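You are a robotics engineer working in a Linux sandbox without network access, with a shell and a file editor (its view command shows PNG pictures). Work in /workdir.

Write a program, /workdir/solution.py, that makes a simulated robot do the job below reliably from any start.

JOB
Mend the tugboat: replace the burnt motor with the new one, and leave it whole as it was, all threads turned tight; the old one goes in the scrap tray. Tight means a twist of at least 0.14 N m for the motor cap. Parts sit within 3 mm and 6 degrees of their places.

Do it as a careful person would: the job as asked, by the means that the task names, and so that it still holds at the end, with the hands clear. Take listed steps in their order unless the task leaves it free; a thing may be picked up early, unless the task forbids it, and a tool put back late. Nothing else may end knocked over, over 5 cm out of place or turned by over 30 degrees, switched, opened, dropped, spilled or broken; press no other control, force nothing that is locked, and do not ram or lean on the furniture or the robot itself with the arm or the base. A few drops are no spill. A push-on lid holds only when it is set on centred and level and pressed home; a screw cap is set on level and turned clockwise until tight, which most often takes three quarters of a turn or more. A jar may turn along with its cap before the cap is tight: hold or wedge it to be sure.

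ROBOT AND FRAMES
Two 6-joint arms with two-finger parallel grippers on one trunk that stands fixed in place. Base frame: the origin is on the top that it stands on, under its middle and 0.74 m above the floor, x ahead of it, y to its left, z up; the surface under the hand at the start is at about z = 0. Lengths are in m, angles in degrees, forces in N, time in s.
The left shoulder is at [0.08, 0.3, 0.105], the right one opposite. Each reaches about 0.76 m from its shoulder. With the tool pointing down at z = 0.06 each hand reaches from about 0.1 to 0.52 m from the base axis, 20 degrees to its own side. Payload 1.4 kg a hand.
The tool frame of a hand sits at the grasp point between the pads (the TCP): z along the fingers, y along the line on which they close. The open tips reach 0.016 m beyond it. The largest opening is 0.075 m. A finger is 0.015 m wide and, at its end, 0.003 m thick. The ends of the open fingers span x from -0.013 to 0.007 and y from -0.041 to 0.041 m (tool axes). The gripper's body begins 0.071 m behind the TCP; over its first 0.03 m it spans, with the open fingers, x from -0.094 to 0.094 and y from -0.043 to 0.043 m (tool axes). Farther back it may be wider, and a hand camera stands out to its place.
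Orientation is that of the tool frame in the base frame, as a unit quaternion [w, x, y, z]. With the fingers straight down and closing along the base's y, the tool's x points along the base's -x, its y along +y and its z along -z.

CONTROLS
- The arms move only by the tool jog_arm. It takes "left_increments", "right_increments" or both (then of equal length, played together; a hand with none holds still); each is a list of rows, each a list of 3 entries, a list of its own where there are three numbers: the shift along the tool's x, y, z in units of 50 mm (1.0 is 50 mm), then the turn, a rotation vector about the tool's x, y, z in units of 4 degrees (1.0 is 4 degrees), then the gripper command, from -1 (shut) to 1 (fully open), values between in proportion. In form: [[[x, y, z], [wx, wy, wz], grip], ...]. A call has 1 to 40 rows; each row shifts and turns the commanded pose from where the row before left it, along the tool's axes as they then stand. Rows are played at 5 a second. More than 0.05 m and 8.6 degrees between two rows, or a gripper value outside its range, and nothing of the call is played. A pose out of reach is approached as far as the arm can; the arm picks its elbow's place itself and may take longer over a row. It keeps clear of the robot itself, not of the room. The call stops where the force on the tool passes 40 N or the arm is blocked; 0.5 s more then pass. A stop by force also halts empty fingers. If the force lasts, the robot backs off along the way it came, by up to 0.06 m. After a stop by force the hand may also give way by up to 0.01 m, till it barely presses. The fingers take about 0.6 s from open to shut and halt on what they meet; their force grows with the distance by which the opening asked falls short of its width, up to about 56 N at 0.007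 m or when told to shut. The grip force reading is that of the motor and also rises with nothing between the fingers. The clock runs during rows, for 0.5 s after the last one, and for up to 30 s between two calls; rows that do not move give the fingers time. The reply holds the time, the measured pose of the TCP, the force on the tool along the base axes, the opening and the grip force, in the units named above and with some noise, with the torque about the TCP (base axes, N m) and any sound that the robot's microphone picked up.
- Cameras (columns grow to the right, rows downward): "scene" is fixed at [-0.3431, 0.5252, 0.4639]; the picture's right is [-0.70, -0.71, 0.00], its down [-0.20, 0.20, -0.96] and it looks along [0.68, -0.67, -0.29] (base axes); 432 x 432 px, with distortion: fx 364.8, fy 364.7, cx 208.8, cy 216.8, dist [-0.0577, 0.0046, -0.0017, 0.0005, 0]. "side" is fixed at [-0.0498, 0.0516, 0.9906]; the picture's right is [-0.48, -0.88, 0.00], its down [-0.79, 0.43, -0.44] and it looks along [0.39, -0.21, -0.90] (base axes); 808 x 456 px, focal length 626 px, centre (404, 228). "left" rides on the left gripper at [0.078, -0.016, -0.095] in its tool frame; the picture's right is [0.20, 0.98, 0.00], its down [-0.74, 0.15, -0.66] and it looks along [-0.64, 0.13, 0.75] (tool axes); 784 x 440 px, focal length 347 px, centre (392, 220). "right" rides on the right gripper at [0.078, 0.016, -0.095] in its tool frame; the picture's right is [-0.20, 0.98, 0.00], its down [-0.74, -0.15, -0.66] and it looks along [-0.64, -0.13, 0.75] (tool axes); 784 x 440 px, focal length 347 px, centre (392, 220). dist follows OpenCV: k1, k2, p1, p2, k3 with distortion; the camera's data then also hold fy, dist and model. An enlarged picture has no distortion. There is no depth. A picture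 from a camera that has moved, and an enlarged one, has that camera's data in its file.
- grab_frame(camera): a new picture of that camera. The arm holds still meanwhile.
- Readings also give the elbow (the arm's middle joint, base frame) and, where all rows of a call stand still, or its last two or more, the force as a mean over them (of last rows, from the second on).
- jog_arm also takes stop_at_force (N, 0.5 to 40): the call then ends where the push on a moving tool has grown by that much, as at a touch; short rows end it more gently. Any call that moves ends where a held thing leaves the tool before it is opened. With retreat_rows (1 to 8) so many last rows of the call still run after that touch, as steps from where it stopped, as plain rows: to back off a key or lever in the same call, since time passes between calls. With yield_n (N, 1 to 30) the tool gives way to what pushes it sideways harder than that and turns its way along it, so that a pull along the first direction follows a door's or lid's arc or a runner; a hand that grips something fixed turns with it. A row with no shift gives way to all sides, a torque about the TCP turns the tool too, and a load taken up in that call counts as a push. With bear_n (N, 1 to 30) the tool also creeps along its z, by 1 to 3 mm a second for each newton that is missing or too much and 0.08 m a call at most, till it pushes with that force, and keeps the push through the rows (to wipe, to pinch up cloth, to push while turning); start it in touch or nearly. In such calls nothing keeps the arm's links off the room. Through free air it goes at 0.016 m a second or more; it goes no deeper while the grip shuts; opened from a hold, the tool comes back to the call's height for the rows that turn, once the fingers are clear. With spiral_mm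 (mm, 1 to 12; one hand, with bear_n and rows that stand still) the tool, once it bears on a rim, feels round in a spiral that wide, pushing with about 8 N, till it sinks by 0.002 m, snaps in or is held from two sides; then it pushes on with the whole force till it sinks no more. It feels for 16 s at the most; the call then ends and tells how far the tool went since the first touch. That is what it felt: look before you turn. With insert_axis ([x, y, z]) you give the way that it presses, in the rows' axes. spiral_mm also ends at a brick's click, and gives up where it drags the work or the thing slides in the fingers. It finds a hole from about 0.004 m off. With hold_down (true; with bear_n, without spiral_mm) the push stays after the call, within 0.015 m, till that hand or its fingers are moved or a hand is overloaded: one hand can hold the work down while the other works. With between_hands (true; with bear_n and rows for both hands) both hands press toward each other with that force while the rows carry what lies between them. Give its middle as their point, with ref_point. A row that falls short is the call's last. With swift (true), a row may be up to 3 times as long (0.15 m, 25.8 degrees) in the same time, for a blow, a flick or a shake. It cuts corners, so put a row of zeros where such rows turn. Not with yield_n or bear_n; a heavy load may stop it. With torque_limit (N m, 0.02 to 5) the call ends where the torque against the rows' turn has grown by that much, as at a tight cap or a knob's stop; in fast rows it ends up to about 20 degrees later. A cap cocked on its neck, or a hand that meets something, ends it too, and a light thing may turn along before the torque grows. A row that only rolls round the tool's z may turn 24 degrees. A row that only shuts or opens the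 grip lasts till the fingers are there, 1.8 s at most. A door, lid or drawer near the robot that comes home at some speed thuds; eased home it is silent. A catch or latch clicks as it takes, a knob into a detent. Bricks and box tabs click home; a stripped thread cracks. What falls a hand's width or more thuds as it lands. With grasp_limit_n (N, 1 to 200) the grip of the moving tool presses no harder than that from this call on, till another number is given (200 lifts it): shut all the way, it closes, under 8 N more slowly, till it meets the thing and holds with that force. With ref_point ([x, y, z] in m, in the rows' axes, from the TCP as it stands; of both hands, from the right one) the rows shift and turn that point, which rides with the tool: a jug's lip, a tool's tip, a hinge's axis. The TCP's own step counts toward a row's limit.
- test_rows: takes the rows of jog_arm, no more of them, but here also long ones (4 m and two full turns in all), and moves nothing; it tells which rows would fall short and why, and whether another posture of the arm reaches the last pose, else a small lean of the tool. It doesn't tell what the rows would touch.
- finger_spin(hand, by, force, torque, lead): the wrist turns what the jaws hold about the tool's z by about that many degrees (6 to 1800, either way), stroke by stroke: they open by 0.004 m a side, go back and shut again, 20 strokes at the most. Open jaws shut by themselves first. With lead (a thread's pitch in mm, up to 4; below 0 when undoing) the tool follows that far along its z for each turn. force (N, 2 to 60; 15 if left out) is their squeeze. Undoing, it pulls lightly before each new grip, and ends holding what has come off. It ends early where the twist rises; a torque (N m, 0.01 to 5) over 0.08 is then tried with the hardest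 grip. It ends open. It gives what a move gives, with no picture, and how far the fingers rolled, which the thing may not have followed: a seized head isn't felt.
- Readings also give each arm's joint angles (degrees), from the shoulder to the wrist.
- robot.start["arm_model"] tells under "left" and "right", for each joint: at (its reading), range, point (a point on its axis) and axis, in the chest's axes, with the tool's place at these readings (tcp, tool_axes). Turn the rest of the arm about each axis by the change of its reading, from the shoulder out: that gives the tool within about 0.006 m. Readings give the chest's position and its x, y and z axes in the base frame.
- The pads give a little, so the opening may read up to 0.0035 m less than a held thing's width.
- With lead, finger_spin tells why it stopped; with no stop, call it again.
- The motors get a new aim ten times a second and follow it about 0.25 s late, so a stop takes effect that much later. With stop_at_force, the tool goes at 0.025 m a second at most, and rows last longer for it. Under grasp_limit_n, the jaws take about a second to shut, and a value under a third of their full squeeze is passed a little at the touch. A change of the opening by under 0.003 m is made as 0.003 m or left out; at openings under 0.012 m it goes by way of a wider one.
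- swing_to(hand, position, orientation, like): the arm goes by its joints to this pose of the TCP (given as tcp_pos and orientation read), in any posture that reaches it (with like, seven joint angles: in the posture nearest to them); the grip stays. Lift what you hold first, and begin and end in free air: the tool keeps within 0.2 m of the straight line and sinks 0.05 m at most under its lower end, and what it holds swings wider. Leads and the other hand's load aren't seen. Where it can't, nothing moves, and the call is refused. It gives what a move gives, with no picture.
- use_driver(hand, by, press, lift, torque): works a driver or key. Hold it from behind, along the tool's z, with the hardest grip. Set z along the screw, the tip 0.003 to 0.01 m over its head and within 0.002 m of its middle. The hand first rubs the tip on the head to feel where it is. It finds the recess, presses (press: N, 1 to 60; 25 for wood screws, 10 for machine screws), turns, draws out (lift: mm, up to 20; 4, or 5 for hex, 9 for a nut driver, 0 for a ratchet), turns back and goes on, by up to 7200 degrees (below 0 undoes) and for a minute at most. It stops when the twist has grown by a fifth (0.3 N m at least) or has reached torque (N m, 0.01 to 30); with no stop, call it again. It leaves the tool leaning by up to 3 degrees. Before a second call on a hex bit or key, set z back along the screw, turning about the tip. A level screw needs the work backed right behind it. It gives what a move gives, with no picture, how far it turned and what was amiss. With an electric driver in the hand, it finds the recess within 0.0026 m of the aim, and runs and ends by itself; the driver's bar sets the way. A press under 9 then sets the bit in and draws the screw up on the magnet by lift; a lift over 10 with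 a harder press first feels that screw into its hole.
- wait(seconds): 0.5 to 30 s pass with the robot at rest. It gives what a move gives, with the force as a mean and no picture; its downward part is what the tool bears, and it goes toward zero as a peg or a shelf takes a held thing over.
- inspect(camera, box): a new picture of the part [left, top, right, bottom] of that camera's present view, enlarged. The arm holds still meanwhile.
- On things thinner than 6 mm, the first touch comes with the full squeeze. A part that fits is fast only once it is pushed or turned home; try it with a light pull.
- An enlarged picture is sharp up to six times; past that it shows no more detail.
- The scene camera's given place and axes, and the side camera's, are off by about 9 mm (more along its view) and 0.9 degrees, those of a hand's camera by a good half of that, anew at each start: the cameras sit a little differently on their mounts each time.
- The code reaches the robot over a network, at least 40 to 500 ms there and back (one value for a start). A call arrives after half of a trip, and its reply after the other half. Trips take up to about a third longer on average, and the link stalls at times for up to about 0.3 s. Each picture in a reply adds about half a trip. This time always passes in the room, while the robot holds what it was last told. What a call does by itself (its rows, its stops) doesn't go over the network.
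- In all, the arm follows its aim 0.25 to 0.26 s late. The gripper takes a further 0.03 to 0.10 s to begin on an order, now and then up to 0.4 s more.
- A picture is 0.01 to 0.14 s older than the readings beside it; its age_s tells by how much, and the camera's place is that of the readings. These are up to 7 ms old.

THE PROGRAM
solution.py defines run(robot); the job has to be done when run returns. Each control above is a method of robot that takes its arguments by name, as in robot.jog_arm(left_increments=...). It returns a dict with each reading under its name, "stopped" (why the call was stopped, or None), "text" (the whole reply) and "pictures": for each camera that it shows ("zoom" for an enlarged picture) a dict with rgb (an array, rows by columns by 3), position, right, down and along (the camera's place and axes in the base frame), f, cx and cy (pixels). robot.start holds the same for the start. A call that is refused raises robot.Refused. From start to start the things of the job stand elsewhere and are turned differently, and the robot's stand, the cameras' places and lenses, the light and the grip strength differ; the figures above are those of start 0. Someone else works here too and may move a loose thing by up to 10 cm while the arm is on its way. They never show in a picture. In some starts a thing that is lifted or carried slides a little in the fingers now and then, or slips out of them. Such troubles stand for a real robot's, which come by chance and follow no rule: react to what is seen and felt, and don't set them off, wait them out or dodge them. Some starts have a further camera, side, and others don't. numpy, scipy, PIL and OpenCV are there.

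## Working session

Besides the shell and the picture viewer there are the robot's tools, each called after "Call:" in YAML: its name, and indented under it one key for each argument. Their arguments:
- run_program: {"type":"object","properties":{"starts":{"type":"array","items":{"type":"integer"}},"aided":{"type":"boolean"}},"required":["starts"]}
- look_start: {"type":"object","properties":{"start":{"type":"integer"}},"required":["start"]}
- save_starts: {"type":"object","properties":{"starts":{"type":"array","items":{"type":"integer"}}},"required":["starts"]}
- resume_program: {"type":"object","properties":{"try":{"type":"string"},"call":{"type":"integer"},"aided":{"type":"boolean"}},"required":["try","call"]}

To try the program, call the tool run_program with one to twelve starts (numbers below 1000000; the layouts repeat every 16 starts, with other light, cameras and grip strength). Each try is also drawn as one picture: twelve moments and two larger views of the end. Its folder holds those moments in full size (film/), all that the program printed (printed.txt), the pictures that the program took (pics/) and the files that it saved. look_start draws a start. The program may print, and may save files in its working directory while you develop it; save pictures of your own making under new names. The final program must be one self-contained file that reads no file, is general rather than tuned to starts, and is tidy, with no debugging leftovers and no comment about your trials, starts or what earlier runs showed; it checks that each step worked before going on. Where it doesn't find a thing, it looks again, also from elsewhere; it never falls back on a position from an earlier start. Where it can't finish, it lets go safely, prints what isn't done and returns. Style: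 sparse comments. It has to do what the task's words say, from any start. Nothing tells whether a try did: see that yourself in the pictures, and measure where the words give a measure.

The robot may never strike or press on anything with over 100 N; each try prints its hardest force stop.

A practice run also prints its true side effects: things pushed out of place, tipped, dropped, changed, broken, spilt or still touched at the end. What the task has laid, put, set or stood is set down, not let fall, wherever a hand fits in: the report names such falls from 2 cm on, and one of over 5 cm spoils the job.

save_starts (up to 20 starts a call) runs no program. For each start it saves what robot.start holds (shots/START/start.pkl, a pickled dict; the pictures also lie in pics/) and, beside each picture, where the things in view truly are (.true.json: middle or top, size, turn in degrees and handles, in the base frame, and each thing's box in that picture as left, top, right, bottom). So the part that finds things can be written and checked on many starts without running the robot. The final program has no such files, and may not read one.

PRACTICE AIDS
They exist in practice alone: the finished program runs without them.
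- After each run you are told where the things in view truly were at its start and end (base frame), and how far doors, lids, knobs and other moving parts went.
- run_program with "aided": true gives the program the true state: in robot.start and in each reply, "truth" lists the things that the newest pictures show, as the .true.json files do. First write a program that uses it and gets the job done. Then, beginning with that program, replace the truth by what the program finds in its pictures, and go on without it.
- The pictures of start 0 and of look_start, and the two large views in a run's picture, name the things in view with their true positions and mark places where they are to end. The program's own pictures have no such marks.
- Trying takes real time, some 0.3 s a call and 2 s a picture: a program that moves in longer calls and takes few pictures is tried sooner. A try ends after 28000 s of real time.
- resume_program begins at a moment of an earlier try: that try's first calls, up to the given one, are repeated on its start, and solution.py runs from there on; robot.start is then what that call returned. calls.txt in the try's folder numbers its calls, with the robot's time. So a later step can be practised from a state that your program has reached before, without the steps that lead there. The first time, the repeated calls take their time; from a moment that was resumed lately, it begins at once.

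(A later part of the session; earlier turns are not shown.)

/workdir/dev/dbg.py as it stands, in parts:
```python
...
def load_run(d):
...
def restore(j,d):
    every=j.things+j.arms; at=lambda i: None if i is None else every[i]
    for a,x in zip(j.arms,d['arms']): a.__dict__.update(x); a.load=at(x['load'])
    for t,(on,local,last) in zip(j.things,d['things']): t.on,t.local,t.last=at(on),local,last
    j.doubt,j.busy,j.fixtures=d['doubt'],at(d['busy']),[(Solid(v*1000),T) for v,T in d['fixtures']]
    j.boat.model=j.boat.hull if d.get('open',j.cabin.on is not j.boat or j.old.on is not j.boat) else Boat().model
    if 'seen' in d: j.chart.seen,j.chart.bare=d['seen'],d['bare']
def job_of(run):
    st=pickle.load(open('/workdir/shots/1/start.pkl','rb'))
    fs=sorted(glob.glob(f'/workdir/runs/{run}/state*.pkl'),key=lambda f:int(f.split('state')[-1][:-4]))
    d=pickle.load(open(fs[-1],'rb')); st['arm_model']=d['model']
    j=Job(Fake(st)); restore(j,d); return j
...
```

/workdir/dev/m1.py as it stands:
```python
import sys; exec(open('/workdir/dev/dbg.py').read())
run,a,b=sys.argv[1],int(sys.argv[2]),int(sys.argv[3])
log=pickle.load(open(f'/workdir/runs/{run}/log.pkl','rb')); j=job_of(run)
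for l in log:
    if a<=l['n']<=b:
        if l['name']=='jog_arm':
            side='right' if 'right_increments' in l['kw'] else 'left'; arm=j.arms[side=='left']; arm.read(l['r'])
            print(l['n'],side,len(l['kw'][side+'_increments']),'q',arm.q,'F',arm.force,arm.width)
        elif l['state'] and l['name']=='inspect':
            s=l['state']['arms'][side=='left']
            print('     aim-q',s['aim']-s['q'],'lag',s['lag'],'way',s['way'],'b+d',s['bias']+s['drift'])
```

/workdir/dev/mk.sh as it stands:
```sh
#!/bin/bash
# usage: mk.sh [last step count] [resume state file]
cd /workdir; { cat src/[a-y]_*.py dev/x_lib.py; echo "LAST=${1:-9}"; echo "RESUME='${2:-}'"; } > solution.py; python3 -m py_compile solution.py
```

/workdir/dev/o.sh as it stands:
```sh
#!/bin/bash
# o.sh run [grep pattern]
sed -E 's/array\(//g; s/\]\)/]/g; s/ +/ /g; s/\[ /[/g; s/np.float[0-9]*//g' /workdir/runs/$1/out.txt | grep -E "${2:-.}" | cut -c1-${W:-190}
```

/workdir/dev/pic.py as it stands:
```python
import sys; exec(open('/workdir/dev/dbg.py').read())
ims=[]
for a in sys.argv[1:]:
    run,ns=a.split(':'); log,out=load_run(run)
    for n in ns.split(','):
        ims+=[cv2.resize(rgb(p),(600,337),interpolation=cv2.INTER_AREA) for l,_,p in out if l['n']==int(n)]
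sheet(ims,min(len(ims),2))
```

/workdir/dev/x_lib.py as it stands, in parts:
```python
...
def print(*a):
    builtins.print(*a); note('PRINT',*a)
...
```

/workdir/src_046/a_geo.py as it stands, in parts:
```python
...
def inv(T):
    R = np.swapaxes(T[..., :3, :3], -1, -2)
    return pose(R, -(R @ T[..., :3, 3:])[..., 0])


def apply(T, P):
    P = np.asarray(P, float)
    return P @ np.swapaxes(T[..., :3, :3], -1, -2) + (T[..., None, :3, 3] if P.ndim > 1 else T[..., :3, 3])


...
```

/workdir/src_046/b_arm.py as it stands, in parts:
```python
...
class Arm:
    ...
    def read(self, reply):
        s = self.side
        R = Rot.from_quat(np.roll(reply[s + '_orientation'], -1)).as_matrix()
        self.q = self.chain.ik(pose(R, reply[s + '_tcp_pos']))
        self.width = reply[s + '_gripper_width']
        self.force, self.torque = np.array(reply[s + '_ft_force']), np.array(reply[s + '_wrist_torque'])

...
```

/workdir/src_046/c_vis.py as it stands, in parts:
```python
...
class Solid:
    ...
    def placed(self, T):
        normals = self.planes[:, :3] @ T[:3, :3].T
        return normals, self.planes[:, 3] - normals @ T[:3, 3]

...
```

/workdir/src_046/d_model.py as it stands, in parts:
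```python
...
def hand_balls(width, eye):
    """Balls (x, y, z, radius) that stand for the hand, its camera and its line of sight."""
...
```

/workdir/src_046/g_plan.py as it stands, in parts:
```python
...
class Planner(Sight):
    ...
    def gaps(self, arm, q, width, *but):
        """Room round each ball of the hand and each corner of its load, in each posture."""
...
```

```bash
cd /workdir; W=200 dev/o.sh 040_start87 | awk -F'[][]' '$2>=176 && $2<=200' | grep -v "see boat" | head -20; cat > dev/m8.py <<'E'
import sys; exec(open('/workdir/dev/dbg.py').read())
run=sys.argv[1]; log,out=load_run(run); j=job_of(run)
for l,_,p in out:
    if l['n'] in map(int,sys.argv[2:]):
        restore(j,l['state']); arm=j.busy; B=hand_balls(arm.width,arm.eye); P=apply(arm.T,B[:,:3])
        s,T=j.fixtures[0]; n,d=s.placed(j.boat.T@T); g=(P@n.T+d).max(1)-B[:,3]; k=np.argsort(g)[:4]
        print(l['n'],arm.side,arm.q.round(),[(i,round(g[i]*1e3,1),(B[i]*1e3).round().tolist(),(apply(inv(j.boat.T@T),P[i])*1e3).round().tolist()) for i in k])
E
python3 dev/m8.py 040_start87 184 185 186 187 188; python3 dev/m8.py 047_start119 169 171 173 175 183 189 194 199 201
```

```text
[177] see new motor 0.79 182 [-0.5 -1.9 -1.2 -2.5 5.8 1.7]
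[177] steer new motor [-0.99 2.97 -0.64] 0.5
[179] see new motor 0.78 180 [0.2 -0.3 -0.1 -2.2 2.1 -2.8]
[179] steer new motor [-0.49 2.19 1.74] 0.4
[181] see new motor 0.79 185 [0.3 0.3 -0.1 9. -7.7 1.3]
[181] steer new motor [1.04 -0.29 -6.28] 0.9
[183] see new motor 0.82 191 [-0.2 0. 0.3 2. -0.5 0.4]
[183] steer new motor [2.46 -1.64 -3.84] 0.2
[185] see new motor 0.82 194 [-0.2 0.9 0.5 1.5 0.7 -1.2]
[185] steer new motor [2.85 -1.89 -1.99] 0.7
[187] see new motor 0.82 192 [0.1 0.4 0.7 -1.9 -0.5 -0.9]
[187] steer new motor [2.04 -0.74 4.37] 0.8
[189] see new motor 0.82 191 [0.1 0.1 0.1 -0.1 0.4 -1.3]
[189] steer new motor [1.7 -0.62 4.61] 0.8
[190] clasp new motor 0.0341 0.035 TRUE 190 [0.39, 0.029, 0.012] 90 [-0.005, 0.029]
[192] measure new motor 0.71 158 [-0.6 0.3 -4.2 17.8 -10.3 9.4] TRUE 192 [0.395, 0.027, 0.041] 89 [0.024, 0.058]
[192] target new motor 8.7 [364.63 -99.18 12. ]
[193] miss [0.09 -0.82 -1.52 2.21 -0.66 0.25]
[195] measure new motor 0.57 125 [-0.9 -0.4 0.9 -3.7 -9.1 -12.5] TRUE 195 [0.348, -0.119, 0.035] 90 [0.019, 0.052]
[197] set new motor [-0.32 -1.61 0.06 -1.94 -3.44 6.04] [-1. 2. 6.3] TRUE 197 [0.348, -0.119, 0.012] 91 [-0.005, 0.029]
185 right [ 42.  47.  60.  67.  76. -47.] [(4, 6.8, [7.0, -26.0, 2.0, 0.0], [15.0, 7.0, 21.0]), (8, 7.1, [7.0, -29.0, -12.0, 1.0], [19.0, 11.0, 35.0]), (18, 7.9, [7.0, -44.0, -48.0, 3.0], [27.0, 27.0, 69.0]), (14, 7.9, [7.0, -36.0, -30.0, 2.0], [23.0, 18.0, 52.0])]
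187 right [ 42.  48.  60.  67.  76. -47.] [(8, 2.9, [7.0, -29.0, -12.0, 1.0], [19.0, 12.0, 28.0]), (18, 3.5, [7.0, -44.0, -48.0, 3.0], [27.0, 29.0, 63.0]), (14, 3.6, [7.0, -36.0, -30.0, 2.0], [23.0, 20.0, 46.0]), (4, 5.5, [7.0, -26.0, 2.0, 0.0], [16.0, 9.0, 15.0])]
169 right [ 43.  47.  52.  75.  77. -46.] [(0, 18.8, [7.0, -24.0, 16.0, 0.0], [8.0, 8.0, 51.0]), (2, 22.0, [-5.0, -23.0, 16.0, 0.0], [-4.0, 6.0, 54.0]), (4, 23.6, [7.0, -26.0, 2.0, 0.0], [11.0, 10.0, 64.0]), (8, 26.6, [7.0, -29.0, -12.0, 1.0], [15.0, 13.0, 78.0])]
171 right [ 42.  48.  55.  73.  76. -47.] [(0, 5.7, [7.0, -24.0, 16.0, 0.0], [17.0, 10.0, 28.0]), (2, 8.8, [-5.0, -23.0, 16.0, 0.0], [6.0, 8.0, 31.0]), (4, 10.2, [7.0, -26.0, 2.0, 0.0], [21.0, 12.0, 41.0]), (8, 12.8, [7.0, -29.0, -12.0, 1.0], [24.0, 16.0, 55.0])]
173 right [ 42.  47.  57.  71.  76. -47.] [(0, 7.8, [7.0, -24.0, 16.0, 0.0], [16.0, 6.0, 21.0]), (4, 9.5, [7.0, -26.0, 2.0, 0.0], [19.0, 9.0, 34.0]), (2, 9.6, [-5.0, -23.0, 16.0, 0.0], [5.0, 4.0, 24.0]), (8, 12.1, [7.0, -29.0, -12.0, 1.0], [23.0, 12.0, 48.0])]
175 right [ 42.  47.  54.  73.  76. -47.] [(0, 7.2, [7.0, -24.0, 16.0, 0.0], [11.0, 10.0, 32.0]), (2, 10.4, [-5.0, -23.0, 16.0, 0.0], [-0.0, 9.0, 35.0]), (4, 11.8, [7.0, -26.0, 2.0, 0.0], [15.0, 13.0, 46.0]), (8, 14.5, [7.0, -29.0, -12.0, 1.0], [18.0, 16.0, 59.0])]
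183 right [ 42.  47.  61.  66.  77. -48.] [(8, 1.9, [7.0, -29.0, -12.0, 1.0], [21.0, 15.0, 32.0]), (4, 2.4, [7.0, -26.0, 2.0, 0.0], [17.0, 12.0, 18.0]), (14, 2.9, [7.0, -36.0, -30.0, 2.0], [25.0, 22.0, 49.0]), (18, 3.1, [7.0, -44.0, -48.0, 3.0], [29.0, 31.0, 66.0])]
189 right [ 35.  10. 115.  36. 105.  32.] [(2, 50.3, [-5.0, -19.0, 16.0, 0.0], [164.0, -36.0, 33.0]), (24, 51.3, [-96.0, -43.0, -50.0, 4.0], [184.0, 13.0, 134.0]), (25, 52.5, [-96.0, -21.0, -50.0, 4.0], [162.0, 12.0, 134.0]), (6, 52.7, [-20.0, -19.0, 0.0, 1.0], [163.0, -31.0, 54.0])]
194 right [ 34.   7. 116.  34. 104.  32.] [(2, 49.1, [-5.0, -23.0, 16.0, 0.0], [167.0, -32.0, 43.0]), (3, 52.3, [-5.0, 23.0, 16.0, 0.0], [121.0, -35.0, 44.0]), (6, 54.6, [-20.0, -23.0, 0.0, 1.0], [168.0, -27.0, 64.0]), (0, 56.0, [7.0, -24.0, 16.0, 0.0], [169.0, -42.0, 37.0])]
199 right [  8.  14. 120.  45.  58. 102.] [(28, 21.2, [-96.0, 43.0, -50.0, 4.0], [276.0, -8.0, 37.0]), (33, 25.7, [-75.0, 43.0, -47.0, 4.0], [256.0, -8.0, 45.0]), (58, 30.2, [-96.0, 43.0, -72.0, 4.0], [287.0, -7.0, 56.0]), (38, 40.0, [-45.0, 43.0, -62.0, 4.0], [238.0, -9.0, 73.0])]
201 right [  9.  14. 120.  45.  59. 102.] [(28, 21.7, [-96.0, 43.0, -50.0, 4.0], [273.0, -7.0, 39.0]), (33, 26.4, [-75.0, 43.0, -47.0, 4.0], [253.0, -8.0, 47.0]), (58, 30.7, [-96.0, 43.0, -72.0, 4.0], [284.0, -7.0, 58.0]), (27, 40.8, [-96.0, 21.0, -50.0, 4.0], [274.0, -29.0, 39.0])]
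```

```bash
cd /workdir; dev/mk.sh
```

```text
(no output)
```

Call:
run_program:
  starts: [122,123,124,125,126,127,128,129,130,131,136,152]

```text
start 122: the program ran to its end; ended at 888 s after 480 calls; force stops 1, the hardest at 40 N; side effects: none; picture: runs/051_start122/film.png
truly, at the start (base frame, m): new motor middle [0.355, 0.186, 0.012], turned 174.0 degrees; boat cabin middle [0.347, 0.04, 0.08], turned -90.0 degrees; scrap tray top [0.277, -0.145, 0.004], turned -90.0 degrees; push pin middle [0.407, 0.431, 0.017], turned -90.0 degrees; drive link middle [0.374, 0.432, 0.017], turned -90.0 degrees; link stand middle [0.387, 0.458, 0.009], turned -90.0 degrees; leaflet middle [0.53, 0.133, 0.133], turned -90.0 degrees; drive motor middle [0.294, 0.43, 0.008], turned -94.0 degrees; push pin middle [0.407, 0.485, 0.017], turned -90.0 degrees; drive link middle [0.374, 0.486, 0.017], turned -90.0 degrees; scrap tray middle [0.277, -0.145, 0.011], turned -90.0 degrees; motor stand middle [0.227, 0.2, 0.006], turned -90.0 degrees; drive cover middle [0.217, 0.39, 0.006], turned -87.0 degrees; drive cover middle [0.217, 0.48, 0.006], turned -94.0 degrees; leaflet middle [0.581, 0.63, 0.133], turned -90.0 degrees
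truly, at the end (base frame, m): new motor middle [0.347, 0.04, 0.063], turned -109.0 degrees; motor cap middle [0.347, 0.04, 0.071], turned -39.0 degrees; boat cabin middle [0.347, 0.04, 0.08], turned -91.0 degrees; burnt motor middle [0.284, -0.147, 0.016], turned -47.0 degrees; scrap tray top [0.282, -0.145, 0.004], turned -91.0 degrees; drive cover middle [0.217, 0.39, 0.006], turned -87.0 degrees; motor stand middle [0.227, 0.2, 0.006], turned -90.0 degrees; drive motor middle [0.294, 0.43, 0.008], turned -94.0 degrees; scrap tray middle [0.282, -0.145, 0.011], turned -91.0 degrees; drive cover middle [0.217, 0.48, 0.006], turned -94.0 degrees; drive link middle [0.374, 0.432, 0.017], turned -90.0 degrees; push pin middle [0.407, 0.431, 0.017], turned -90.0 degrees; link stand middle [0.387, 0.458, 0.009], turned -90.0 degrees; leaflet middle [0.53, 0.133, 0.133], turned -90.0 degrees
Trying again: the burnt motor slipped out of the fingers.
Trying again: the arm was stopped on its way.
Trying again: the burnt motor is not where it was.
Trying again: the new motor is not where it was.
Trying again: the new motor slipped out of the fingers.
Trying again: the cabin is not where it was.
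The tugboat is mended.

start 123: the program ran to its end; ended at 826 s after 435 calls; force stops 0; side effects: none; picture: runs/051_start123/film.png
truly, at the start (base frame, m): new motor middle [0.375, 0.164, 0.018], turned -129.0 degrees; boat cabin middle [0.397, -0.01, 0.08], turned -90.0 degrees; scrap tray top [0.327, -0.195, 0.004], turned -90.0 degrees; drive link middle [0.424, 0.382, 0.017], turned -90.0 degrees; push pin middle [0.457, 0.381, 0.017], turned -90.0 degrees; drive motor middle [0.344, 0.38, 0.008], turned -94.0 degrees; link stand middle [0.437, 0.408, 0.009], turned -90.0 degrees; scrap tray middle [0.327, -0.195, 0.011], turned -90.0 degrees; drive link middle [0.424, 0.436, 0.017], turned -90.0 degrees; drive cover middle [0.267, 0.34, 0.006], turned -87.0 degrees; push pin middle [0.457, 0.435, 0.017], turned -90.0 degrees; drive motor middle [0.344, 0.44, 0.008], turned -84.0 degrees; motor stand middle [0.277, 0.15, 0.006], turned -90.0 degrees; drive cover middle [0.267, 0.43, 0.006], turned -94.0 degrees; leaflet middle [0.602, -0.085, 0.133], turned -91.0 degrees; leaflet middle [0.631, 0.58, 0.133], turned -90.0 degrees
truly, at the end (base frame, m): new motor middle [0.397, -0.01, 0.063], turned -158.0 degrees; motor cap middle [0.397, -0.01, 0.071], turned -95.0 degrees; boat cabin middle [0.397, -0.01, 0.08], turned -90.0 degrees; burnt motor middle [0.33, -0.196, 0.022], turned -135.0 degrees; scrap tray top [0.327, -0.195, 0.004], turned -90.0 degrees; drive cover middle [0.267, 0.34, 0.006], turned -87.0 degrees; drive cover middle [0.267, 0.43, 0.006], turned -94.0 degrees; scrap tray middle [0.327, -0.195, 0.011], turned -90.0 degrees; drive motor middle [0.344, 0.38, 0.008], turned -94.0 degrees; motor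 stand middle [0.277, 0.15, 0.006], turned -90.0 degrees; drive motor middle [0.344, 0.44, 0.008], turned -84.0 degrees; drive link middle [0.424, 0.382, 0.017], turned -90.0 degrees; drive link middle [0.424, 0.436, 0.017], turned -90.0 degrees; push pin middle [0.457, 0.381, 0.017], turned -90.0 degrees; link stand middle [0.437, 0.408, 0.009], turned -90.0 degrees; push pin middle [0.457, 0.435, 0.017], turned -90.0 degrees
The tugboat is mended.

start 124: the program ran to its end; ended at 785 s after 377 calls; force stops 0; side effects: none; picture: runs/051_start124/film.png
truly, at the start (base frame, m): new motor middle [0.215, 0.01, 0.018], turned 7.0 degrees; boat cabin middle [0.397, 0.09, 0.08], turned -90.0 degrees; scrap tray top [0.327, -0.095, 0.004], turned -90.0 degrees; motor stand middle [0.277, 0.25, 0.006], turned -90.0 degrees; drive link middle [0.424, 0.482, 0.017], turned -90.0 degrees; push pin middle [0.457, 0.481, 0.017], turned -90.0 degrees; drive motor middle [0.344, 0.48, 0.008], turned -94.0 degrees; drive cover middle [0.267, 0.44, 0.006], turned -87.0 degrees; scrap tray middle [0.327, -0.095, 0.011], turned -90.0 degrees; link stand middle [0.437, 0.508, 0.009], turned -90.0 degrees; drive link middle [0.424, 0.536, 0.017], turned -90.0 degrees; push pin middle [0.457, 0.535, 0.017], turned -90.0 degrees; drive motor middle [0.344, 0.54, 0.008], turned -84.0 degrees; drive cover middle [0.267, 0.53, 0.006], turned -94.0 degrees; leaflet middle [0.596, 0.045, 0.133], turned -95.0 degrees; leaflet middle [0.631, 0.68, 0.133], turned -90.0 degrees
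truly, at the end (base frame, m): new motor middle [0.397, 0.09, 0.063], turned -37.0 degrees; motor cap middle [0.397, 0.09, 0.071], turned -7.0 degrees; boat cabin middle [0.397, 0.09, 0.08], turned -89.0 degrees; burnt motor middle [0.329, -0.097, 0.022], turned -151.0 degrees; scrap tray top [0.327, -0.095, 0.004], turned -90.0 degrees; motor stand middle [0.277, 0.25, 0.006], turned -90.0 degrees; drive cover middle [0.267, 0.44, 0.006], turned -87.0 degrees; drive motor middle [0.344, 0.48, 0.008], turned -94.0 degrees; drive cover middle [0.267, 0.53, 0.006], turned -94.0 degrees; scrap tray middle [0.327, -0.095, 0.011], turned -90.0 degrees; drive motor middle [0.344, 0.54, 0.008], turned -84.0 degrees; link stand middle [0.437, 0.508, 0.009], turned -90.0 degrees
The tugboat is mended.

start 125: the program ran to its end; ended at 708 s after 410 calls; force stops 0; side effects: none; picture: runs/051_start125/film.png
truly, at the start (base frame, m): new motor middle [0.301, 0.113, 0.012], turned 92.0 degrees; boat cabin middle [0.397, 0.09, 0.08], turned -90.0 degrees; scrap tray top [0.327, -0.095, 0.004], turned -90.0 degrees; motor stand middle [0.277, 0.25, 0.006], turned -90.0 degrees; drive link middle [0.424, 0.482, 0.017], turned -90.0 degrees; push pin middle [0.457, 0.481, 0.017], turned -90.0 degrees; drive motor middle [0.344, 0.48, 0.008], turned -94.0 degrees; drive cover middle [0.267, 0.44, 0.006], turned -87.0 degrees; leaflet middle [0.607, 0.167, 0.133], turned -94.0 degrees; scrap tray middle [0.327, -0.095, 0.011], turned -90.0 degrees; link stand middle [0.437, 0.508, 0.009], turned -90.0 degrees; drive link middle [0.424, 0.536, 0.017], turned -90.0 degrees; push pin middle [0.457, 0.535, 0.017], turned -90.0 degrees; drive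 motor middle [0.344, 0.54, 0.008], turned -84.0 degrees; drive cover middle [0.267, 0.53, 0.006], turned -94.0 degrees; leaflet middle [0.631, 0.68, 0.133], turned -90.0 degrees
truly, at the end (base frame, m): new motor middle [0.397, 0.09, 0.063], turned -5.0 degrees; motor cap middle [0.397, 0.09, 0.071], turned -53.0 degrees; boat cabin middle [0.397, 0.09, 0.08], turned -90.0 degrees; burnt motor middle [0.336, -0.094, 0.022], turned -149.0 degrees; scrap tray top [0.327, -0.095, 0.004], turned -90.0 degrees; motor stand middle [0.277, 0.25, 0.006], turned -90.0 degrees; drive cover middle [0.267, 0.44, 0.006], turned -87.0 degrees; drive motor middle [0.344, 0.48, 0.008], turned -94.0 degrees; scrap tray middle [0.327, -0.095, 0.011], turned -90.0 degrees; drive cover middle [0.267, 0.53, 0.006], turned -94.0 degrees; drive link middle [0.424, 0.482, 0.017], turned -90.0 degrees; drive motor middle [0.344, 0.54, 0.008], turned -84.0 degrees; link stand middle [0.437, 0.508, 0.009], turned -90.0 degrees; drive link middle [0.424, 0.536, 0.017], turned -90.0 degrees; leaflet middle [0.607, 0.167, 0.133], turned -94.0 degrees
The tugboat is mended.

start 126: the program ran to its end; ended at 695 s after 407 calls; force stops 0; side effects: none; picture: runs/051_start126/film.png
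truly, at the start (base frame, m): new motor middle [0.211, -0.148, 0.012], turned 101.0 degrees; boat cabin middle [0.297, -0.11, 0.08], turned -90.0 degrees; scrap tray top [0.227, -0.295, 0.004], turned -90.0 degrees; push pin middle [0.357, 0.281, 0.017], turned -90.0 degrees; push pin middle [0.357, 0.335, 0.017], turned -90.0 degrees; drive link middle [0.324, 0.282, 0.017], turned -90.0 degrees; link stand middle [0.337, 0.308, 0.009], turned -90.0 degrees; drive link middle [0.324, 0.336, 0.017], turned -90.0 degrees; drive motor middle [0.244, 0.28, 0.008], turned -94.0 degrees; drive motor middle [0.244, 0.34, 0.008], turned -84.0 degrees; leaflet middle [0.511, -0.12, 0.133], turned -88.0 degrees; scrap tray middle [0.227, -0.295, 0.011], turned -90.0 degrees; leaflet middle [0.531, 0.48, 0.133], turned -90.0 degrees; drive cover middle [0.167, 0.33, 0.006], turned -94.0 degrees; drive cover middle [0.167, 0.24, 0.006], turned -87.0 degrees; motor stand middle [0.177, 0.05, 0.006], turned -90.0 degrees
truly, at the end (base frame, m): new motor middle [0.297, -0.11, 0.063], turned -71.0 degrees; motor cap middle [0.297, -0.11, 0.071], turned -47.0 degrees; boat cabin middle [0.297, -0.11, 0.08], turned -90.0 degrees; burnt motor middle [0.227, -0.297, 0.022], turned -180.0 degrees; scrap tray top [0.227, -0.295, 0.004], turned -90.0 degrees; drive motor middle [0.244, 0.28, 0.008], turned -94.0 degrees; drive motor middle [0.244, 0.34, 0.008], turned -84.0 degrees; drive cover middle [0.167, 0.33, 0.006], turned -94.0 degrees; scrap tray middle [0.227, -0.295, 0.011], turned -90.0 degrees; drive cover middle [0.167, 0.24, 0.006], turned -87.0 degrees; drive link middle [0.324, 0.282, 0.017], turned -90.0 degrees; drive link middle [0.324, 0.336, 0.017], turned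 -90.0 degrees; link stand middle [0.337, 0.308, 0.009], turned -90.0 degrees; motor stand middle [0.177, 0.05, 0.006], turned -90.0 degrees; leaflet middle [0.511, -0.12, 0.133], turned -88.0 degrees; leaflet middle [0.531, 0.48, 0.133], turned -90.0 degrees
The tugboat is mended.

start 127: the program ran to its end; ended at 784 s after 409 calls; force stops 0; side effects: none; picture: runs/051_start127/film.png
truly, at the start (base frame, m): new motor middle [0.281, 0.055, 0.018], turned -50.0 degrees; boat cabin middle [0.397, 0.09, 0.08], turned -90.0 degrees; scrap tray top [0.327, -0.095, 0.004], turned -90.0 degrees; motor stand middle [0.277, 0.25, 0.006], turned -90.0 degrees; drive link middle [0.424, 0.482, 0.017], turned -90.0 degrees; push pin middle [0.457, 0.481, 0.017], turned -90.0 degrees; drive motor middle [0.344, 0.48, 0.008], turned -94.0 degrees; scrap tray middle [0.327, -0.095, 0.011], turned -90.0 degrees; link stand middle [0.437, 0.508, 0.009], turned -90.0 degrees; drive link middle [0.424, 0.536, 0.017], turned -90.0 degrees; push pin middle [0.457, 0.535, 0.017], turned -90.0 degrees; leaflet middle [0.615, -0.048, 0.133], turned -91.0 degrees; leaflet middle [0.631, 0.68, 0.133], turned -90.0 degrees
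truly, at the end (base frame, m): new motor middle [0.397, 0.09, 0.063], turned -50.0 degrees; motor cap middle [0.397, 0.09, 0.071], turned -98.0 degrees; boat cabin middle [0.397, 0.09, 0.08], turned -90.0 degrees; burnt motor middle [0.33, -0.101, 0.022], turned -136.0 degrees; scrap tray top [0.327, -0.095, 0.004], turned -90.0 degrees; motor stand middle [0.277, 0.25, 0.006], turned -90.0 degrees; scrap tray middle [0.327, -0.095, 0.011], turned -90.0 degrees
The tugboat is mended.

start 128: the program ran to its end; ended at 729 s after 393 calls; force stops 0; side effects: none; picture: runs/051_start128/film.png
truly, at the start (base frame, m): new motor middle [0.337, 0.005, 0.012], turned -49.0 degrees; boat cabin middle [0.297, -0.16, 0.08], turned -90.0 degrees; scrap tray top [0.227, -0.345, 0.004], turned -90.0 degrees; push pin middle [0.357, 0.285, 0.017], turned -90.0 degrees; drive link middle [0.324, 0.286, 0.017], turned -90.0 degrees; link stand middle [0.337, 0.258, 0.009], turned -90.0 degrees; drive link middle [0.324, 0.232, 0.017], turned -90.0 degrees; leaflet middle [0.507, -0.14, 0.133], turned -86.0 degrees; leaflet middle [0.531, 0.43, 0.133], turned -90.0 degrees; drive motor middle [0.244, 0.29, 0.008], turned -84.0 degrees; drive motor middle [0.244, 0.23, 0.008], turned -94.0 degrees; scrap tray middle [0.227, -0.345, 0.011], turned -90.0 degrees; drive cover middle [0.167, 0.28, 0.006], turned -94.0 degrees; drive cover middle [0.167, 0.19, 0.006], turned -87.0 degrees; motor stand middle [0.177, 0.0, 0.006], turned -90.0 degrees
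truly, at the end (base frame, m): new motor middle [0.297, -0.16, 0.063], turned 19.0 degrees; motor cap middle [0.297, -0.16, 0.071], turned -24.0 degrees; boat cabin middle [0.297, -0.16, 0.08], turned -90.0 degrees; burnt motor middle [0.229, -0.345, 0.022], turned -90.0 degrees; scrap tray top [0.227, -0.345, 0.004], turned -90.0 degrees; drive motor middle [0.244, 0.29, 0.008], turned -84.0 degrees; drive cover middle [0.167, 0.28, 0.006], turned -94.0 degrees; scrap tray middle [0.227, -0.345, 0.011], turned -90.0 degrees; drive motor middle [0.244, 0.23, 0.008], turned -94.0 degrees; drive link middle [0.324, 0.286, 0.017], turned -90.0 degrees; drive link middle [0.324, 0.232, 0.017], turned -90.0 degrees; drive cover middle [0.167, 0.19, 0.006], turned -87.0 degrees; link stand middle [0.337, 0.258, 0.009], turned -90.0 degrees; leaflet middle [0.507, -0.14, 0.133], turned -86.0 degrees; leaflet middle [0.531, 0.43, 0.133], turned -90.0 degrees; motor stand middle [0.177, 0.0, 0.006], turned -90.0 degrees
Trying again: the new motor is not where it was.
The tugboat is mended.

start 129: the program ran to its end; ended at 828 s after 422 calls; force stops 0; side effects: none; picture: runs/051_start129/film.png
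truly, at the start (base frame, m): new motor middle [0.138, -0.001, 0.012], turned -52.0 degrees; boat cabin middle [0.297, -0.11, 0.08], turned -90.0 degrees; scrap tray top [0.194, -0.107, 0.004], turned 93.0 degrees; push pin middle [0.357, 0.281, 0.017], turned -90.0 degrees; push pin middle [0.357, 0.335, 0.017], turned -90.0 degrees; drive link middle [0.324, 0.282, 0.017], turned -90.0 degrees; link stand middle [0.337, 0.308, 0.009], turned -90.0 degrees; drive link middle [0.324, 0.336, 0.017], turned -90.0 degrees; drive motor middle [0.244, 0.28, 0.008], turned -94.0 degrees; drive motor middle [0.244, 0.34, 0.008], turned -84.0 degrees; leaflet middle [0.531, 0.48, 0.133], turned -90.0 degrees; drive cover middle [0.167, 0.33, 0.006], turned -94.0 degrees; drive cover middle [0.167, 0.24, 0.006], turned -87.0 degrees; scrap tray middle [0.194, -0.107, 0.011], turned 93.0 degrees; leaflet middle [0.516, -0.015, 0.133], turned -92.0 degrees; motor stand middle [0.177, 0.05, 0.006], turned -90.0 degrees
truly, at the end (base frame, m): new motor middle [0.297, -0.11, 0.063], turned 33.0 degrees; motor cap middle [0.297, -0.11, 0.071], turned -3.0 degrees; boat cabin middle [0.297, -0.11, 0.08], turned -90.0 degrees; burnt motor middle [0.197, -0.103, 0.022], turned -26.0 degrees; scrap tray top [0.194, -0.107, 0.004], turned 93.0 degrees; drive motor middle [0.244, 0.28, 0.008], turned -94.0 degrees; drive motor middle [0.244, 0.34, 0.008], turned -84.0 degrees; drive cover middle [0.167, 0.33, 0.006], turned -94.0 degrees; drive cover middle [0.167, 0.24, 0.006], turned -87.0 degrees; drive link middle [0.324, 0.282, 0.017], turned -90.0 degrees; drive link middle [0.324, 0.336, 0.017], turned -90.0 degrees; push pin middle [0.357, 0.281, 0.017], turned -90.0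 degrees; push pin middle [0.357, 0.335, 0.017], turned -90.0 degrees; link stand middle [0.337, 0.308, 0.009], turned -90.0 degrees; scrap tray middle [0.194, -0.107, 0.011], turned 93.0 degrees; motor stand middle [0.177, 0.05, 0.006], turned -90.0 degrees
The tugboat is mended.

start 130: the program ran to its end; ended at 789 s after 367 calls; force stops 0; side effects: none; picture: runs/051_start130/film.png
truly, at the start (base frame, m): new motor middle [0.073, 0.104, 0.018], turned 86.0 degrees; boat cabin middle [0.217, 0.132, 0.08], turned -45.0 degrees; scrap tray top [0.298, -0.048, 0.004], turned -45.0 degrees; leaflet middle [0.394, 0.236, 0.133], turned -57.0 degrees; scrap tray middle [0.298, -0.048, 0.011], turned -45.0 degrees
truly, at the end (base frame, m): new motor middle [0.217, 0.132, 0.063], turned 144.0 degrees; motor cap middle [0.217, 0.132, 0.071], turned -39.0 degrees; boat cabin middle [0.217, 0.132, 0.08], turned -45.0 degrees; burnt motor middle [0.297, -0.051, 0.022], turned -89.0 degrees; scrap tray top [0.298, -0.048, 0.004], turned -45.0 degrees; leaflet middle [0.394, 0.236, 0.133], turned -57.0 degrees; motor stand middle [0.019, 0.161, 0.006], turned -45.0 degrees; scrap tray middle [0.298, -0.048, 0.011], turned -45.0 degrees; drive link middle [-0.041, 0.428, 0.017], turned -45.0 degrees; link stand middle [-0.05, 0.456, 0.009], turned -45.0 degrees; drive motor middle [-0.096, 0.371, 0.008], turned -49.0 degrees; push pin middle [-0.055, 0.489, 0.017], turned -45.0 degrees; drive link middle [-0.079, 0.467, 0.017], turned -45.0 degrees; drive cover middle [-0.123, 0.287, 0.006], turned -42.0 degrees; drive motor middle [-0.138, 0.413, 0.008], turned -39.0 degrees
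The tugboat is mended.

start 131: the program ran to its end; ended at 851 s after 426 calls; force stops 0; side effects: none; picture: runs/051_start131/film.png
truly, at the start (base frame, m): new motor middle [0.328, 0.027, 0.018], turned -168.0 degrees; boat cabin middle [0.397, 0.09, 0.08], turned -90.0 degrees; scrap tray top [0.327, -0.095, 0.004], turned -90.0 degrees; motor stand middle [0.277, 0.25, 0.006], turned -90.0 degrees; drive link middle [0.424, 0.482, 0.017], turned -90.0 degrees; push pin middle [0.457, 0.481, 0.017], turned -90.0 degrees; drive motor middle [0.344, 0.48, 0.008], turned -94.0 degrees; drive cover middle [0.267, 0.44, 0.006], turned -87.0 degrees; scrap tray middle [0.327, -0.095, 0.011], turned -90.0 degrees; link stand middle [0.437, 0.508, 0.009], turned -90.0 degrees; drive link middle [0.424, 0.536, 0.017], turned -90.0 degrees; push pin middle [0.457, 0.535, 0.017], turned -90.0 degrees; drive motor middle [0.344, 0.54, 0.008], turned -84.0 degrees; drive cover middle [0.267, 0.53, 0.006], turned -94.0 degrees; leaflet middle [0.599, 0.0, 0.133], turned -92.0 degrees; leaflet middle [0.631, 0.68, 0.133], turned -90.0 degrees
truly, at the end (base frame, m): new motor middle [0.397, 0.09, 0.063], turned -139.0 degrees; motor cap middle [0.397, 0.09, 0.071], turned 9.0 degrees; boat cabin middle [0.397, 0.09, 0.08], turned -89.0 degrees; burnt motor middle [0.328, -0.093, 0.016], turned 105.0 degrees; scrap tray top [0.327, -0.095, 0.004], turned -90.0 degrees; motor stand middle [0.277, 0.25, 0.006], turned -90.0 degrees; drive cover middle [0.267, 0.44, 0.006], turned -87.0 degrees; drive motor middle [0.344, 0.48, 0.008], turned -94.0 degrees; scrap tray middle [0.327, -0.095, 0.011], turned -90.0 degrees; drive cover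 middle [0.267, 0.53, 0.006], turned -94.0 degrees; drive motor middle [0.344, 0.54, 0.008], turned -84.0 degrees; link stand middle [0.437, 0.508, 0.009], turned -90.0 degrees
Trying again: the burnt motor slipped out of the fingers.
The tugboat is mended.

start 136: the program ran to its end; ended at 722 s after 380 calls; force stops 0; side effects: none; picture: runs/051_start136/film.png
truly, at the start (base frame, m): new motor middle [0.082, 0.009, 0.018], turned 37.0 degrees; boat cabin middle [0.247, 0.04, 0.08], turned -90.0 degrees; scrap tray top [0.177, -0.145, 0.004], turned -90.0 degrees; push pin middle [0.307, 0.431, 0.017], turned -90.0 degrees; drive link middle [0.274, 0.432, 0.017], turned -90.0 degrees; link stand middle [0.287, 0.458, 0.009], turned -90.0 degrees; drive motor middle [0.194, 0.43, 0.008], turned -94.0 degrees; scrap tray middle [0.177, -0.145, 0.011], turned -90.0 degrees; leaflet middle [0.485, -0.01, 0.133], turned -87.0 degrees; motor stand middle [0.127, 0.2, 0.006], turned -90.0 degrees; drive cover middle [0.117, 0.39, 0.006], turned -87.0 degrees; leaflet middle [0.481, 0.63, 0.133], turned -90.0 degrees; drive cover middle [0.117, 0.48, 0.006], turned -94.0 degrees
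truly, at the end (base frame, m): new motor middle [0.247, 0.04, 0.063], turned 8.0 degrees; boat cabin middle [0.247, 0.04, 0.08], turned -90.0 degrees; burnt motor middle [0.172, -0.147, 0.022], turned -60.0 degrees; scrap tray top [0.177, -0.145, 0.004], turned -90.0 degrees; drive link middle [0.274, 0.432, 0.017], turned -90.0 degrees; drive motor middle [0.194, 0.43, 0.008], turned -94.0 degrees; drive cover middle [0.117, 0.39, 0.006], turned -87.0 degrees; push pin middle [0.307, 0.431, 0.017], turned -90.0 degrees; motor stand middle [0.127, 0.2, 0.006], turned -90.0 degrees; link stand middle [0.287, 0.458, 0.009], turned -90.0 degrees; scrap tray middle [0.177, -0.145, 0.011], turned -90.0 degrees; drive cover middle [0.117, 0.48, 0.006], turned -94.0 degrees; leaflet middle [0.485, -0.01, 0.133], turned -87.0 degrees; leaflet middle [0.481, 0.63, 0.133], turned -90.0 degrees
Trying again: the cabin is not where it was.
The tugboat is mended.

start 152: the program ran to its end; ended at 687 s after 395 calls; force stops 0; side effects: none; picture: runs/051_start152/film.png
truly, at the start (base frame, m): new motor middle [0.082, 0.009, 0.018], turned 37.0 degrees; boat cabin middle [0.247, 0.04, 0.08], turned -90.0 degrees; scrap tray top [0.177, -0.145, 0.004], turned -90.0 degrees; push pin middle [0.307, 0.431, 0.017], turned -90.0 degrees; drive link middle [0.274, 0.432, 0.017], turned -90.0 degrees; link stand middle [0.287, 0.458, 0.009], turned -90.0 degrees; drive link middle [0.274, 0.486, 0.017], turned -90.0 degrees; drive motor middle [0.194, 0.43, 0.008], turned -94.0 degrees; scrap tray middle [0.177, -0.145, 0.011], turned -90.0 degrees; leaflet middle [0.485, -0.01, 0.133], turned -87.0 degrees; drive motor middle [0.194, 0.49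, 0.008], turned -84.0 degrees; motor stand middle [0.127, 0.2, 0.006], turned -90.0 degrees; drive cover middle [0.117, 0.39, 0.006], turned -87.0 degrees; leaflet middle [0.481, 0.63, 0.133], turned -90.0 degrees; drive cover middle [0.117, 0.48, 0.006], turned -94.0 degrees
truly, at the end (base frame, m): new motor middle [0.247, 0.04, 0.063], turned 6.0 degrees; motor cap middle [0.247, 0.04, 0.071], turned -23.0 degrees; boat cabin middle [0.247, 0.04, 0.08], turned -90.0 degrees; burnt motor middle [0.176, -0.143, 0.022], turned -89.0 degrees; scrap tray top [0.177, -0.144, 0.004], turned -90.0 degrees; drive link middle [0.274, 0.432, 0.017], turned -90.0 degrees; drive motor middle [0.194, 0.43, 0.008], turned -94.0 degrees; drive cover middle [0.117, 0.39, 0.006], turned -87.0 degrees; motor stand middle [0.127, 0.2, 0.006], turned -90.0 degrees; link stand middle [0.287, 0.458, 0.009], turned -90.0 degrees; scrap tray middle [0.177, -0.144, 0.011], turned -90.0 degrees; drive link middle [0.274, 0.486, 0.017], turned -90.0 degrees; drive motor middle [0.194, 0.49, 0.008], turned -84.0 degrees; drive cover middle [0.117, 0.48, 0.006], turned -94.0 degrees; leaflet middle [0.485, -0.01, 0.133], turned -87.0 degrees; leaflet middle [0.481, 0.63, 0.133], turned -90.0 degrees
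Trying again: the fingers missed the burnt motor.
The tugboat is mended.
```

```bash
cd /workdir; W=190 dev/o.sh 051_start122 | sed -n '/STEP put the burnt/,/STEP put the new/p' | grep -v "see boat\|measure" | head -60; echo; W=190 dev/o.sh 051_start136 | sed -n '/STEP screw/,$p' | grep "stroked\|seated\|STEP\|PRINT" | tail -9
```

```text
[148] STEP put the burnt motor in the tray
[148] real 399 cpu 40
[148] choose burnt motor right 10 1 1.4 1.0 25
[156] steer burnt motor [0.57 1.1 -0.76] 0.4
[159] steer burnt motor [0.52 0.97 1.64] 0.3
[162] steer burnt motor [0.4 0.86 0.62] 0.2
[163] clasp burnt motor 0.0226 0.0241
[165] target burnt motor 0.7 [280.94 -146.63 4.33]
[166] PRINT Trying again: the burnt motor slipped out of the fingers.
[168] look [0.3 -0.1 0. ] right 0.2 [17. -12. 103. 76. 72. 102.]
[170] search burnt motor [(0.25, [455., -156.]), (0.25, [443., -129.]), (0.23, [313., -96.]), (0.21, [268., -97.]), (0.19, [291., -200.]), (0.18, [238., -146.]), (0.17, [434., -76.]), (0.16,
[171] try burnt motor 0.41 41
[172] try burnt motor 0.39 29
[173] try burnt motor 0.62 123
[173] shade burnt motor 0.24321854
[173] see burnt motor 0.62 123 [-0.1 -0.6 -0.8 -33.5 6.7 -1.7]
[173] choose burnt motor right 12 16 4.2 2.1 25
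[176] see burnt motor 0.65 106 [1.4 -1.5 -1. -0.3 -5.5 0.5]
[178] see burnt motor 0.64 103 [0.3 -0.1 0.3 -1.9 -4. 1.7]
[178] steer burnt motor [1.92 1.58 0.81] 0.2
[179] miss [0.12 1.46 1.22 -2.41 0.25 0.23]
[180] see burnt motor 0.61 98 [-0.9 0.4 -0. 1.3 -5.3 4.5]
[180] steer burnt motor [1.42 0.76 -14.88] 0.7
[181] miss [0. 1.82 0.8 -2.08 0.21 0.04]
[182] see burnt motor 0.67 110 [-0.6 -0.4 0.1 2.4 -3. 4.7]
[182] steer burnt motor [1.34 0.81 -14.8 ] 0.8
[183] miss [-0.09 0.84 1.98 -3.15 -0.18 -0.17]
[184] see burnt motor 0.6 101 [-0.6 0.2 -0.1 0.2 -5.7 2.8]
[184] steer burnt motor [1.4 0.88 -14.54] 0.2
[185] miss [-0.1 1.09 1.38 -2.94 -0.11 -0.19]
[186] see burnt motor 0.64 103 [-1.3 -1.2 -1.5 -0.9 -7. 5.2]
[186] steer burnt motor [1.32 0.92 -14.48] 0.1
[187] miss [-0.14 1.15 1.32 -2.56 -0.13 -0.02]
[188] see burnt motor 0.65 104 [-1.5 -0.3 -0.1 6.1 -9.7 4.1]
[188] steer burnt motor [1.26 0.95 -14.48] 0.5
[189] robot: stops so far: 1, the hardest at 40 N | stopped in row 6 (right hand): the force on the tool passed its limit at 40 N (the readings are from after the stop); the commanded pose i
[189] PRINT Trying again: the arm was stopped on its way.
[191] choose burnt motor right 23 19 5.0 3.0 25
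[194] see burnt motor 0.61 111 [1.7 0.6 2.7 14. 21.7 -2.7]
[196] see burnt motor 0.55 108 [1.7 1. -0.1 2.2 7.1 -2.5]
[196] steer burnt motor [1.15 -0.21 1.59] 0.6
[197] miss [0.03 1.08 0.81 0.12 -1.96 0.13]
[198] unseen burnt motor 0.41 64
[198] PRINT Trying again: the burnt motor is not where it was.
[200] look [0.33 -0.11 0. ] right 0.24 [24. -16. 96. 82. 85. -111.]
[201] miss [1.43 0.15 0.18 -0.25 1.87 0.98]
[202] search burnt motor []
[202] look [0.23 0.04 -0. ] right 0.26 [40. 9. 81. 83. 60. 76.]
[204] search burnt motor [(0.25, [298., -95.]), (0.25, [359., -89.]), (0.19, [370., 145.]), (0.17, [51., -195.]), (0.17, [303., -64.]), (0.16, [89., -198.]), (0.16, [431., 250.]), (0.15, [42
[205] try burnt motor 0.42 45
[206] try burnt motor 0.67 120
[206] shade burnt motor 0.18473673
[206] see burnt motor 0.67 120 [1.4 1.6 0.3 26.4 -13.6 3.2]
[206] choose burnt motor right 3 19 4.3 2.3 25
[209] see burnt motor 0.81 123 [0.5 -0.5 -0.8 -52.8 20.5 4.8]
[211] see burnt motor 0.77 129 [-0.2 0.8 -0.4 53. -10.8 0.9]
[211] steer burnt motor [-0.32 -0.13 -0.36] 3.2
[213] see burnt motor 0.73 106 [-0.4 -0.6 0.6 13.3 3.8 -0.4]
[213] steer burnt motor [1.34 -1.24 0.15] 0.6
[215] see burnt motor 0.71 106 [-0.2 0.3 -1. 27.4 0.1 -0.6]

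[304] stroked -1 485 0.8 [0.42 0.05 0.14] [-4.9 2.9 0.7] [-0.4 1.3 0.2]
[305] stroked -1 450 0.8 [0.36 0.37 0.13] [-2.9 4.7 -1.1] [1.3 1. 0.7]
[306] stroked -1 415 0.8 [-0.12 -0.01 0.3 ] [-4.2 7. -0.1] [1.3 0.6 0.2]
[307] stroked -1 380 0.8 [0.21 -0.03 0.57] [5.5 -6.5 3.1] [-0.8 -0.2 -0.5]
[311] seated cap 0.45160543039217405
[311] STEP put the cabin back
[314] PRINT Trying again: the cabin is not where it was.
[379] seated cabin [0.88 -0.25 -0.91 -5.58 5.84 0.23]
[379] PRINT The tugboat is mended.
```

```bash
cd /workdir; python3 dev/m1.py 051_start122 176 190 | grep -v aim-q; python3 dev/pic.py 051_start122:170,173,180,198; cat > dev/m9.py <<'E'
import sys; exec(open('/workdir/dev/dbg.py').read())
run=sys.argv[1]; log,out=load_run(run); j=job_of(run)
for l,_,p in out:
    if l['n'] in map(int,sys.argv[2:]):
        restore(j,l['state']); arm=j.busy; B=hand_balls(arm.width,arm.eye); P=apply(arm.T,B[:,:3])
        g=j.gaps(arm,arm.q[None],arm.width,j.old)[0]; k=np.argsort(g)[:5]
        print(l['n'],arm.side,arm.q.round(),'tcp',(arm.T[:3,3]*1e3).round(),'z',arm.T[:3,2].round(2),'tray',(j.tray.place*1e3).round(),'boat',(j.boat.place*1e3).round())
        for i in k:
            if i<len(B): print('   ',i,round(g[i]*1e3,1),(B[i]*1e3).round().tolist(),(P[i]*1e3).round().tolist())
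        low=np.argsort(P[:,2]-B[:,3])[:8]; print('   low',[(i,(P[i]*1e3).round().tolist()) for i in low])
E
python3 dev/m9.py 051_start122 180 198
```

```text
180 right [ 39.  24.  96.  60.  89. -32.] tcp [ 334. -103.   37.] z [ 0.    0.01 -1.  ] tray [ 281. -147.   11.] boat [350.  41.  33.]
    1 0.8 [7.0, 24.0, 16.0, 0.0] [309.0, -103.0, 21.0]
    3 3.6 [-5.0, 23.0, 16.0, 0.0] [314.0, -91.0, 21.0]
    5 11.7 [7.0, 26.0, 2.0, 0.0] [307.0, -102.0, 35.0]
    13 12.3 [-45.0, 24.0, -27.0, 3.0] [325.0, -53.0, 65.0]
    12 12.6 [-45.0, -24.0, -27.0, 3.0] [370.0, -67.0, 64.0]
   low [(0, [355.0, -116.0, 21.0]), (1, [309.0, -103.0, 21.0]), (2, [358.0, -105.0, 21.0]), (3, [314.0, -91.0, 21.0]), (4, [357.0, -117.0, 35.0]), (5, [307.0, -102.0, 35.0]), (6, [362.0, -90.0, 37.0]), (7, [318.0, -77.0, 37.0])]
198 right [  49.    7.  124.   41.  104. -115.] tcp [ 338. -104.   33.] z [ 0.29 -0.07 -0.96] tray [ 281. -147.   11.] boat [349.  40.  33.]
    7 2.6 [-20.0, 23.0, 0.0, 1.0] [314.0, -121.0, 27.0]
    2 8.9 [-5.0, -23.0, 16.0, 0.0] [344.0, -82.0, 17.0]
    8 10.1 [7.0, -29.0, -12.0, 1.0] [349.0, -77.0, 47.0]
    3 10.2 [-5.0, 23.0, 16.0, 0.0] [332.0, -126.0, 16.0]
    0 11.2 [7.0, -24.0, 16.0, 0.0] [356.0, -84.0, 20.0]
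   low [(3, [332.0, -126.0, 16.0]), (2, [344.0, -82.0, 17.0]), (1, [343.0, -130.0, 20.0]), (0, [356.0, -84.0, 20.0]), (7, [314.0, -121.0, 27.0]), (6, [326.0, -77.0, 28.0]), (5, [338.0, -131.0, 33.0]), (4, [352.0, -81.0, 34.0])]Traceback (most recent call last):
  File "/workdir/dev/m1.py", line 10, in <module>
    s=l['state']['arms'][side=='left']
                         ^^^^
NameError: name 'side' is not defined. Did you mean: 'slide'?
```

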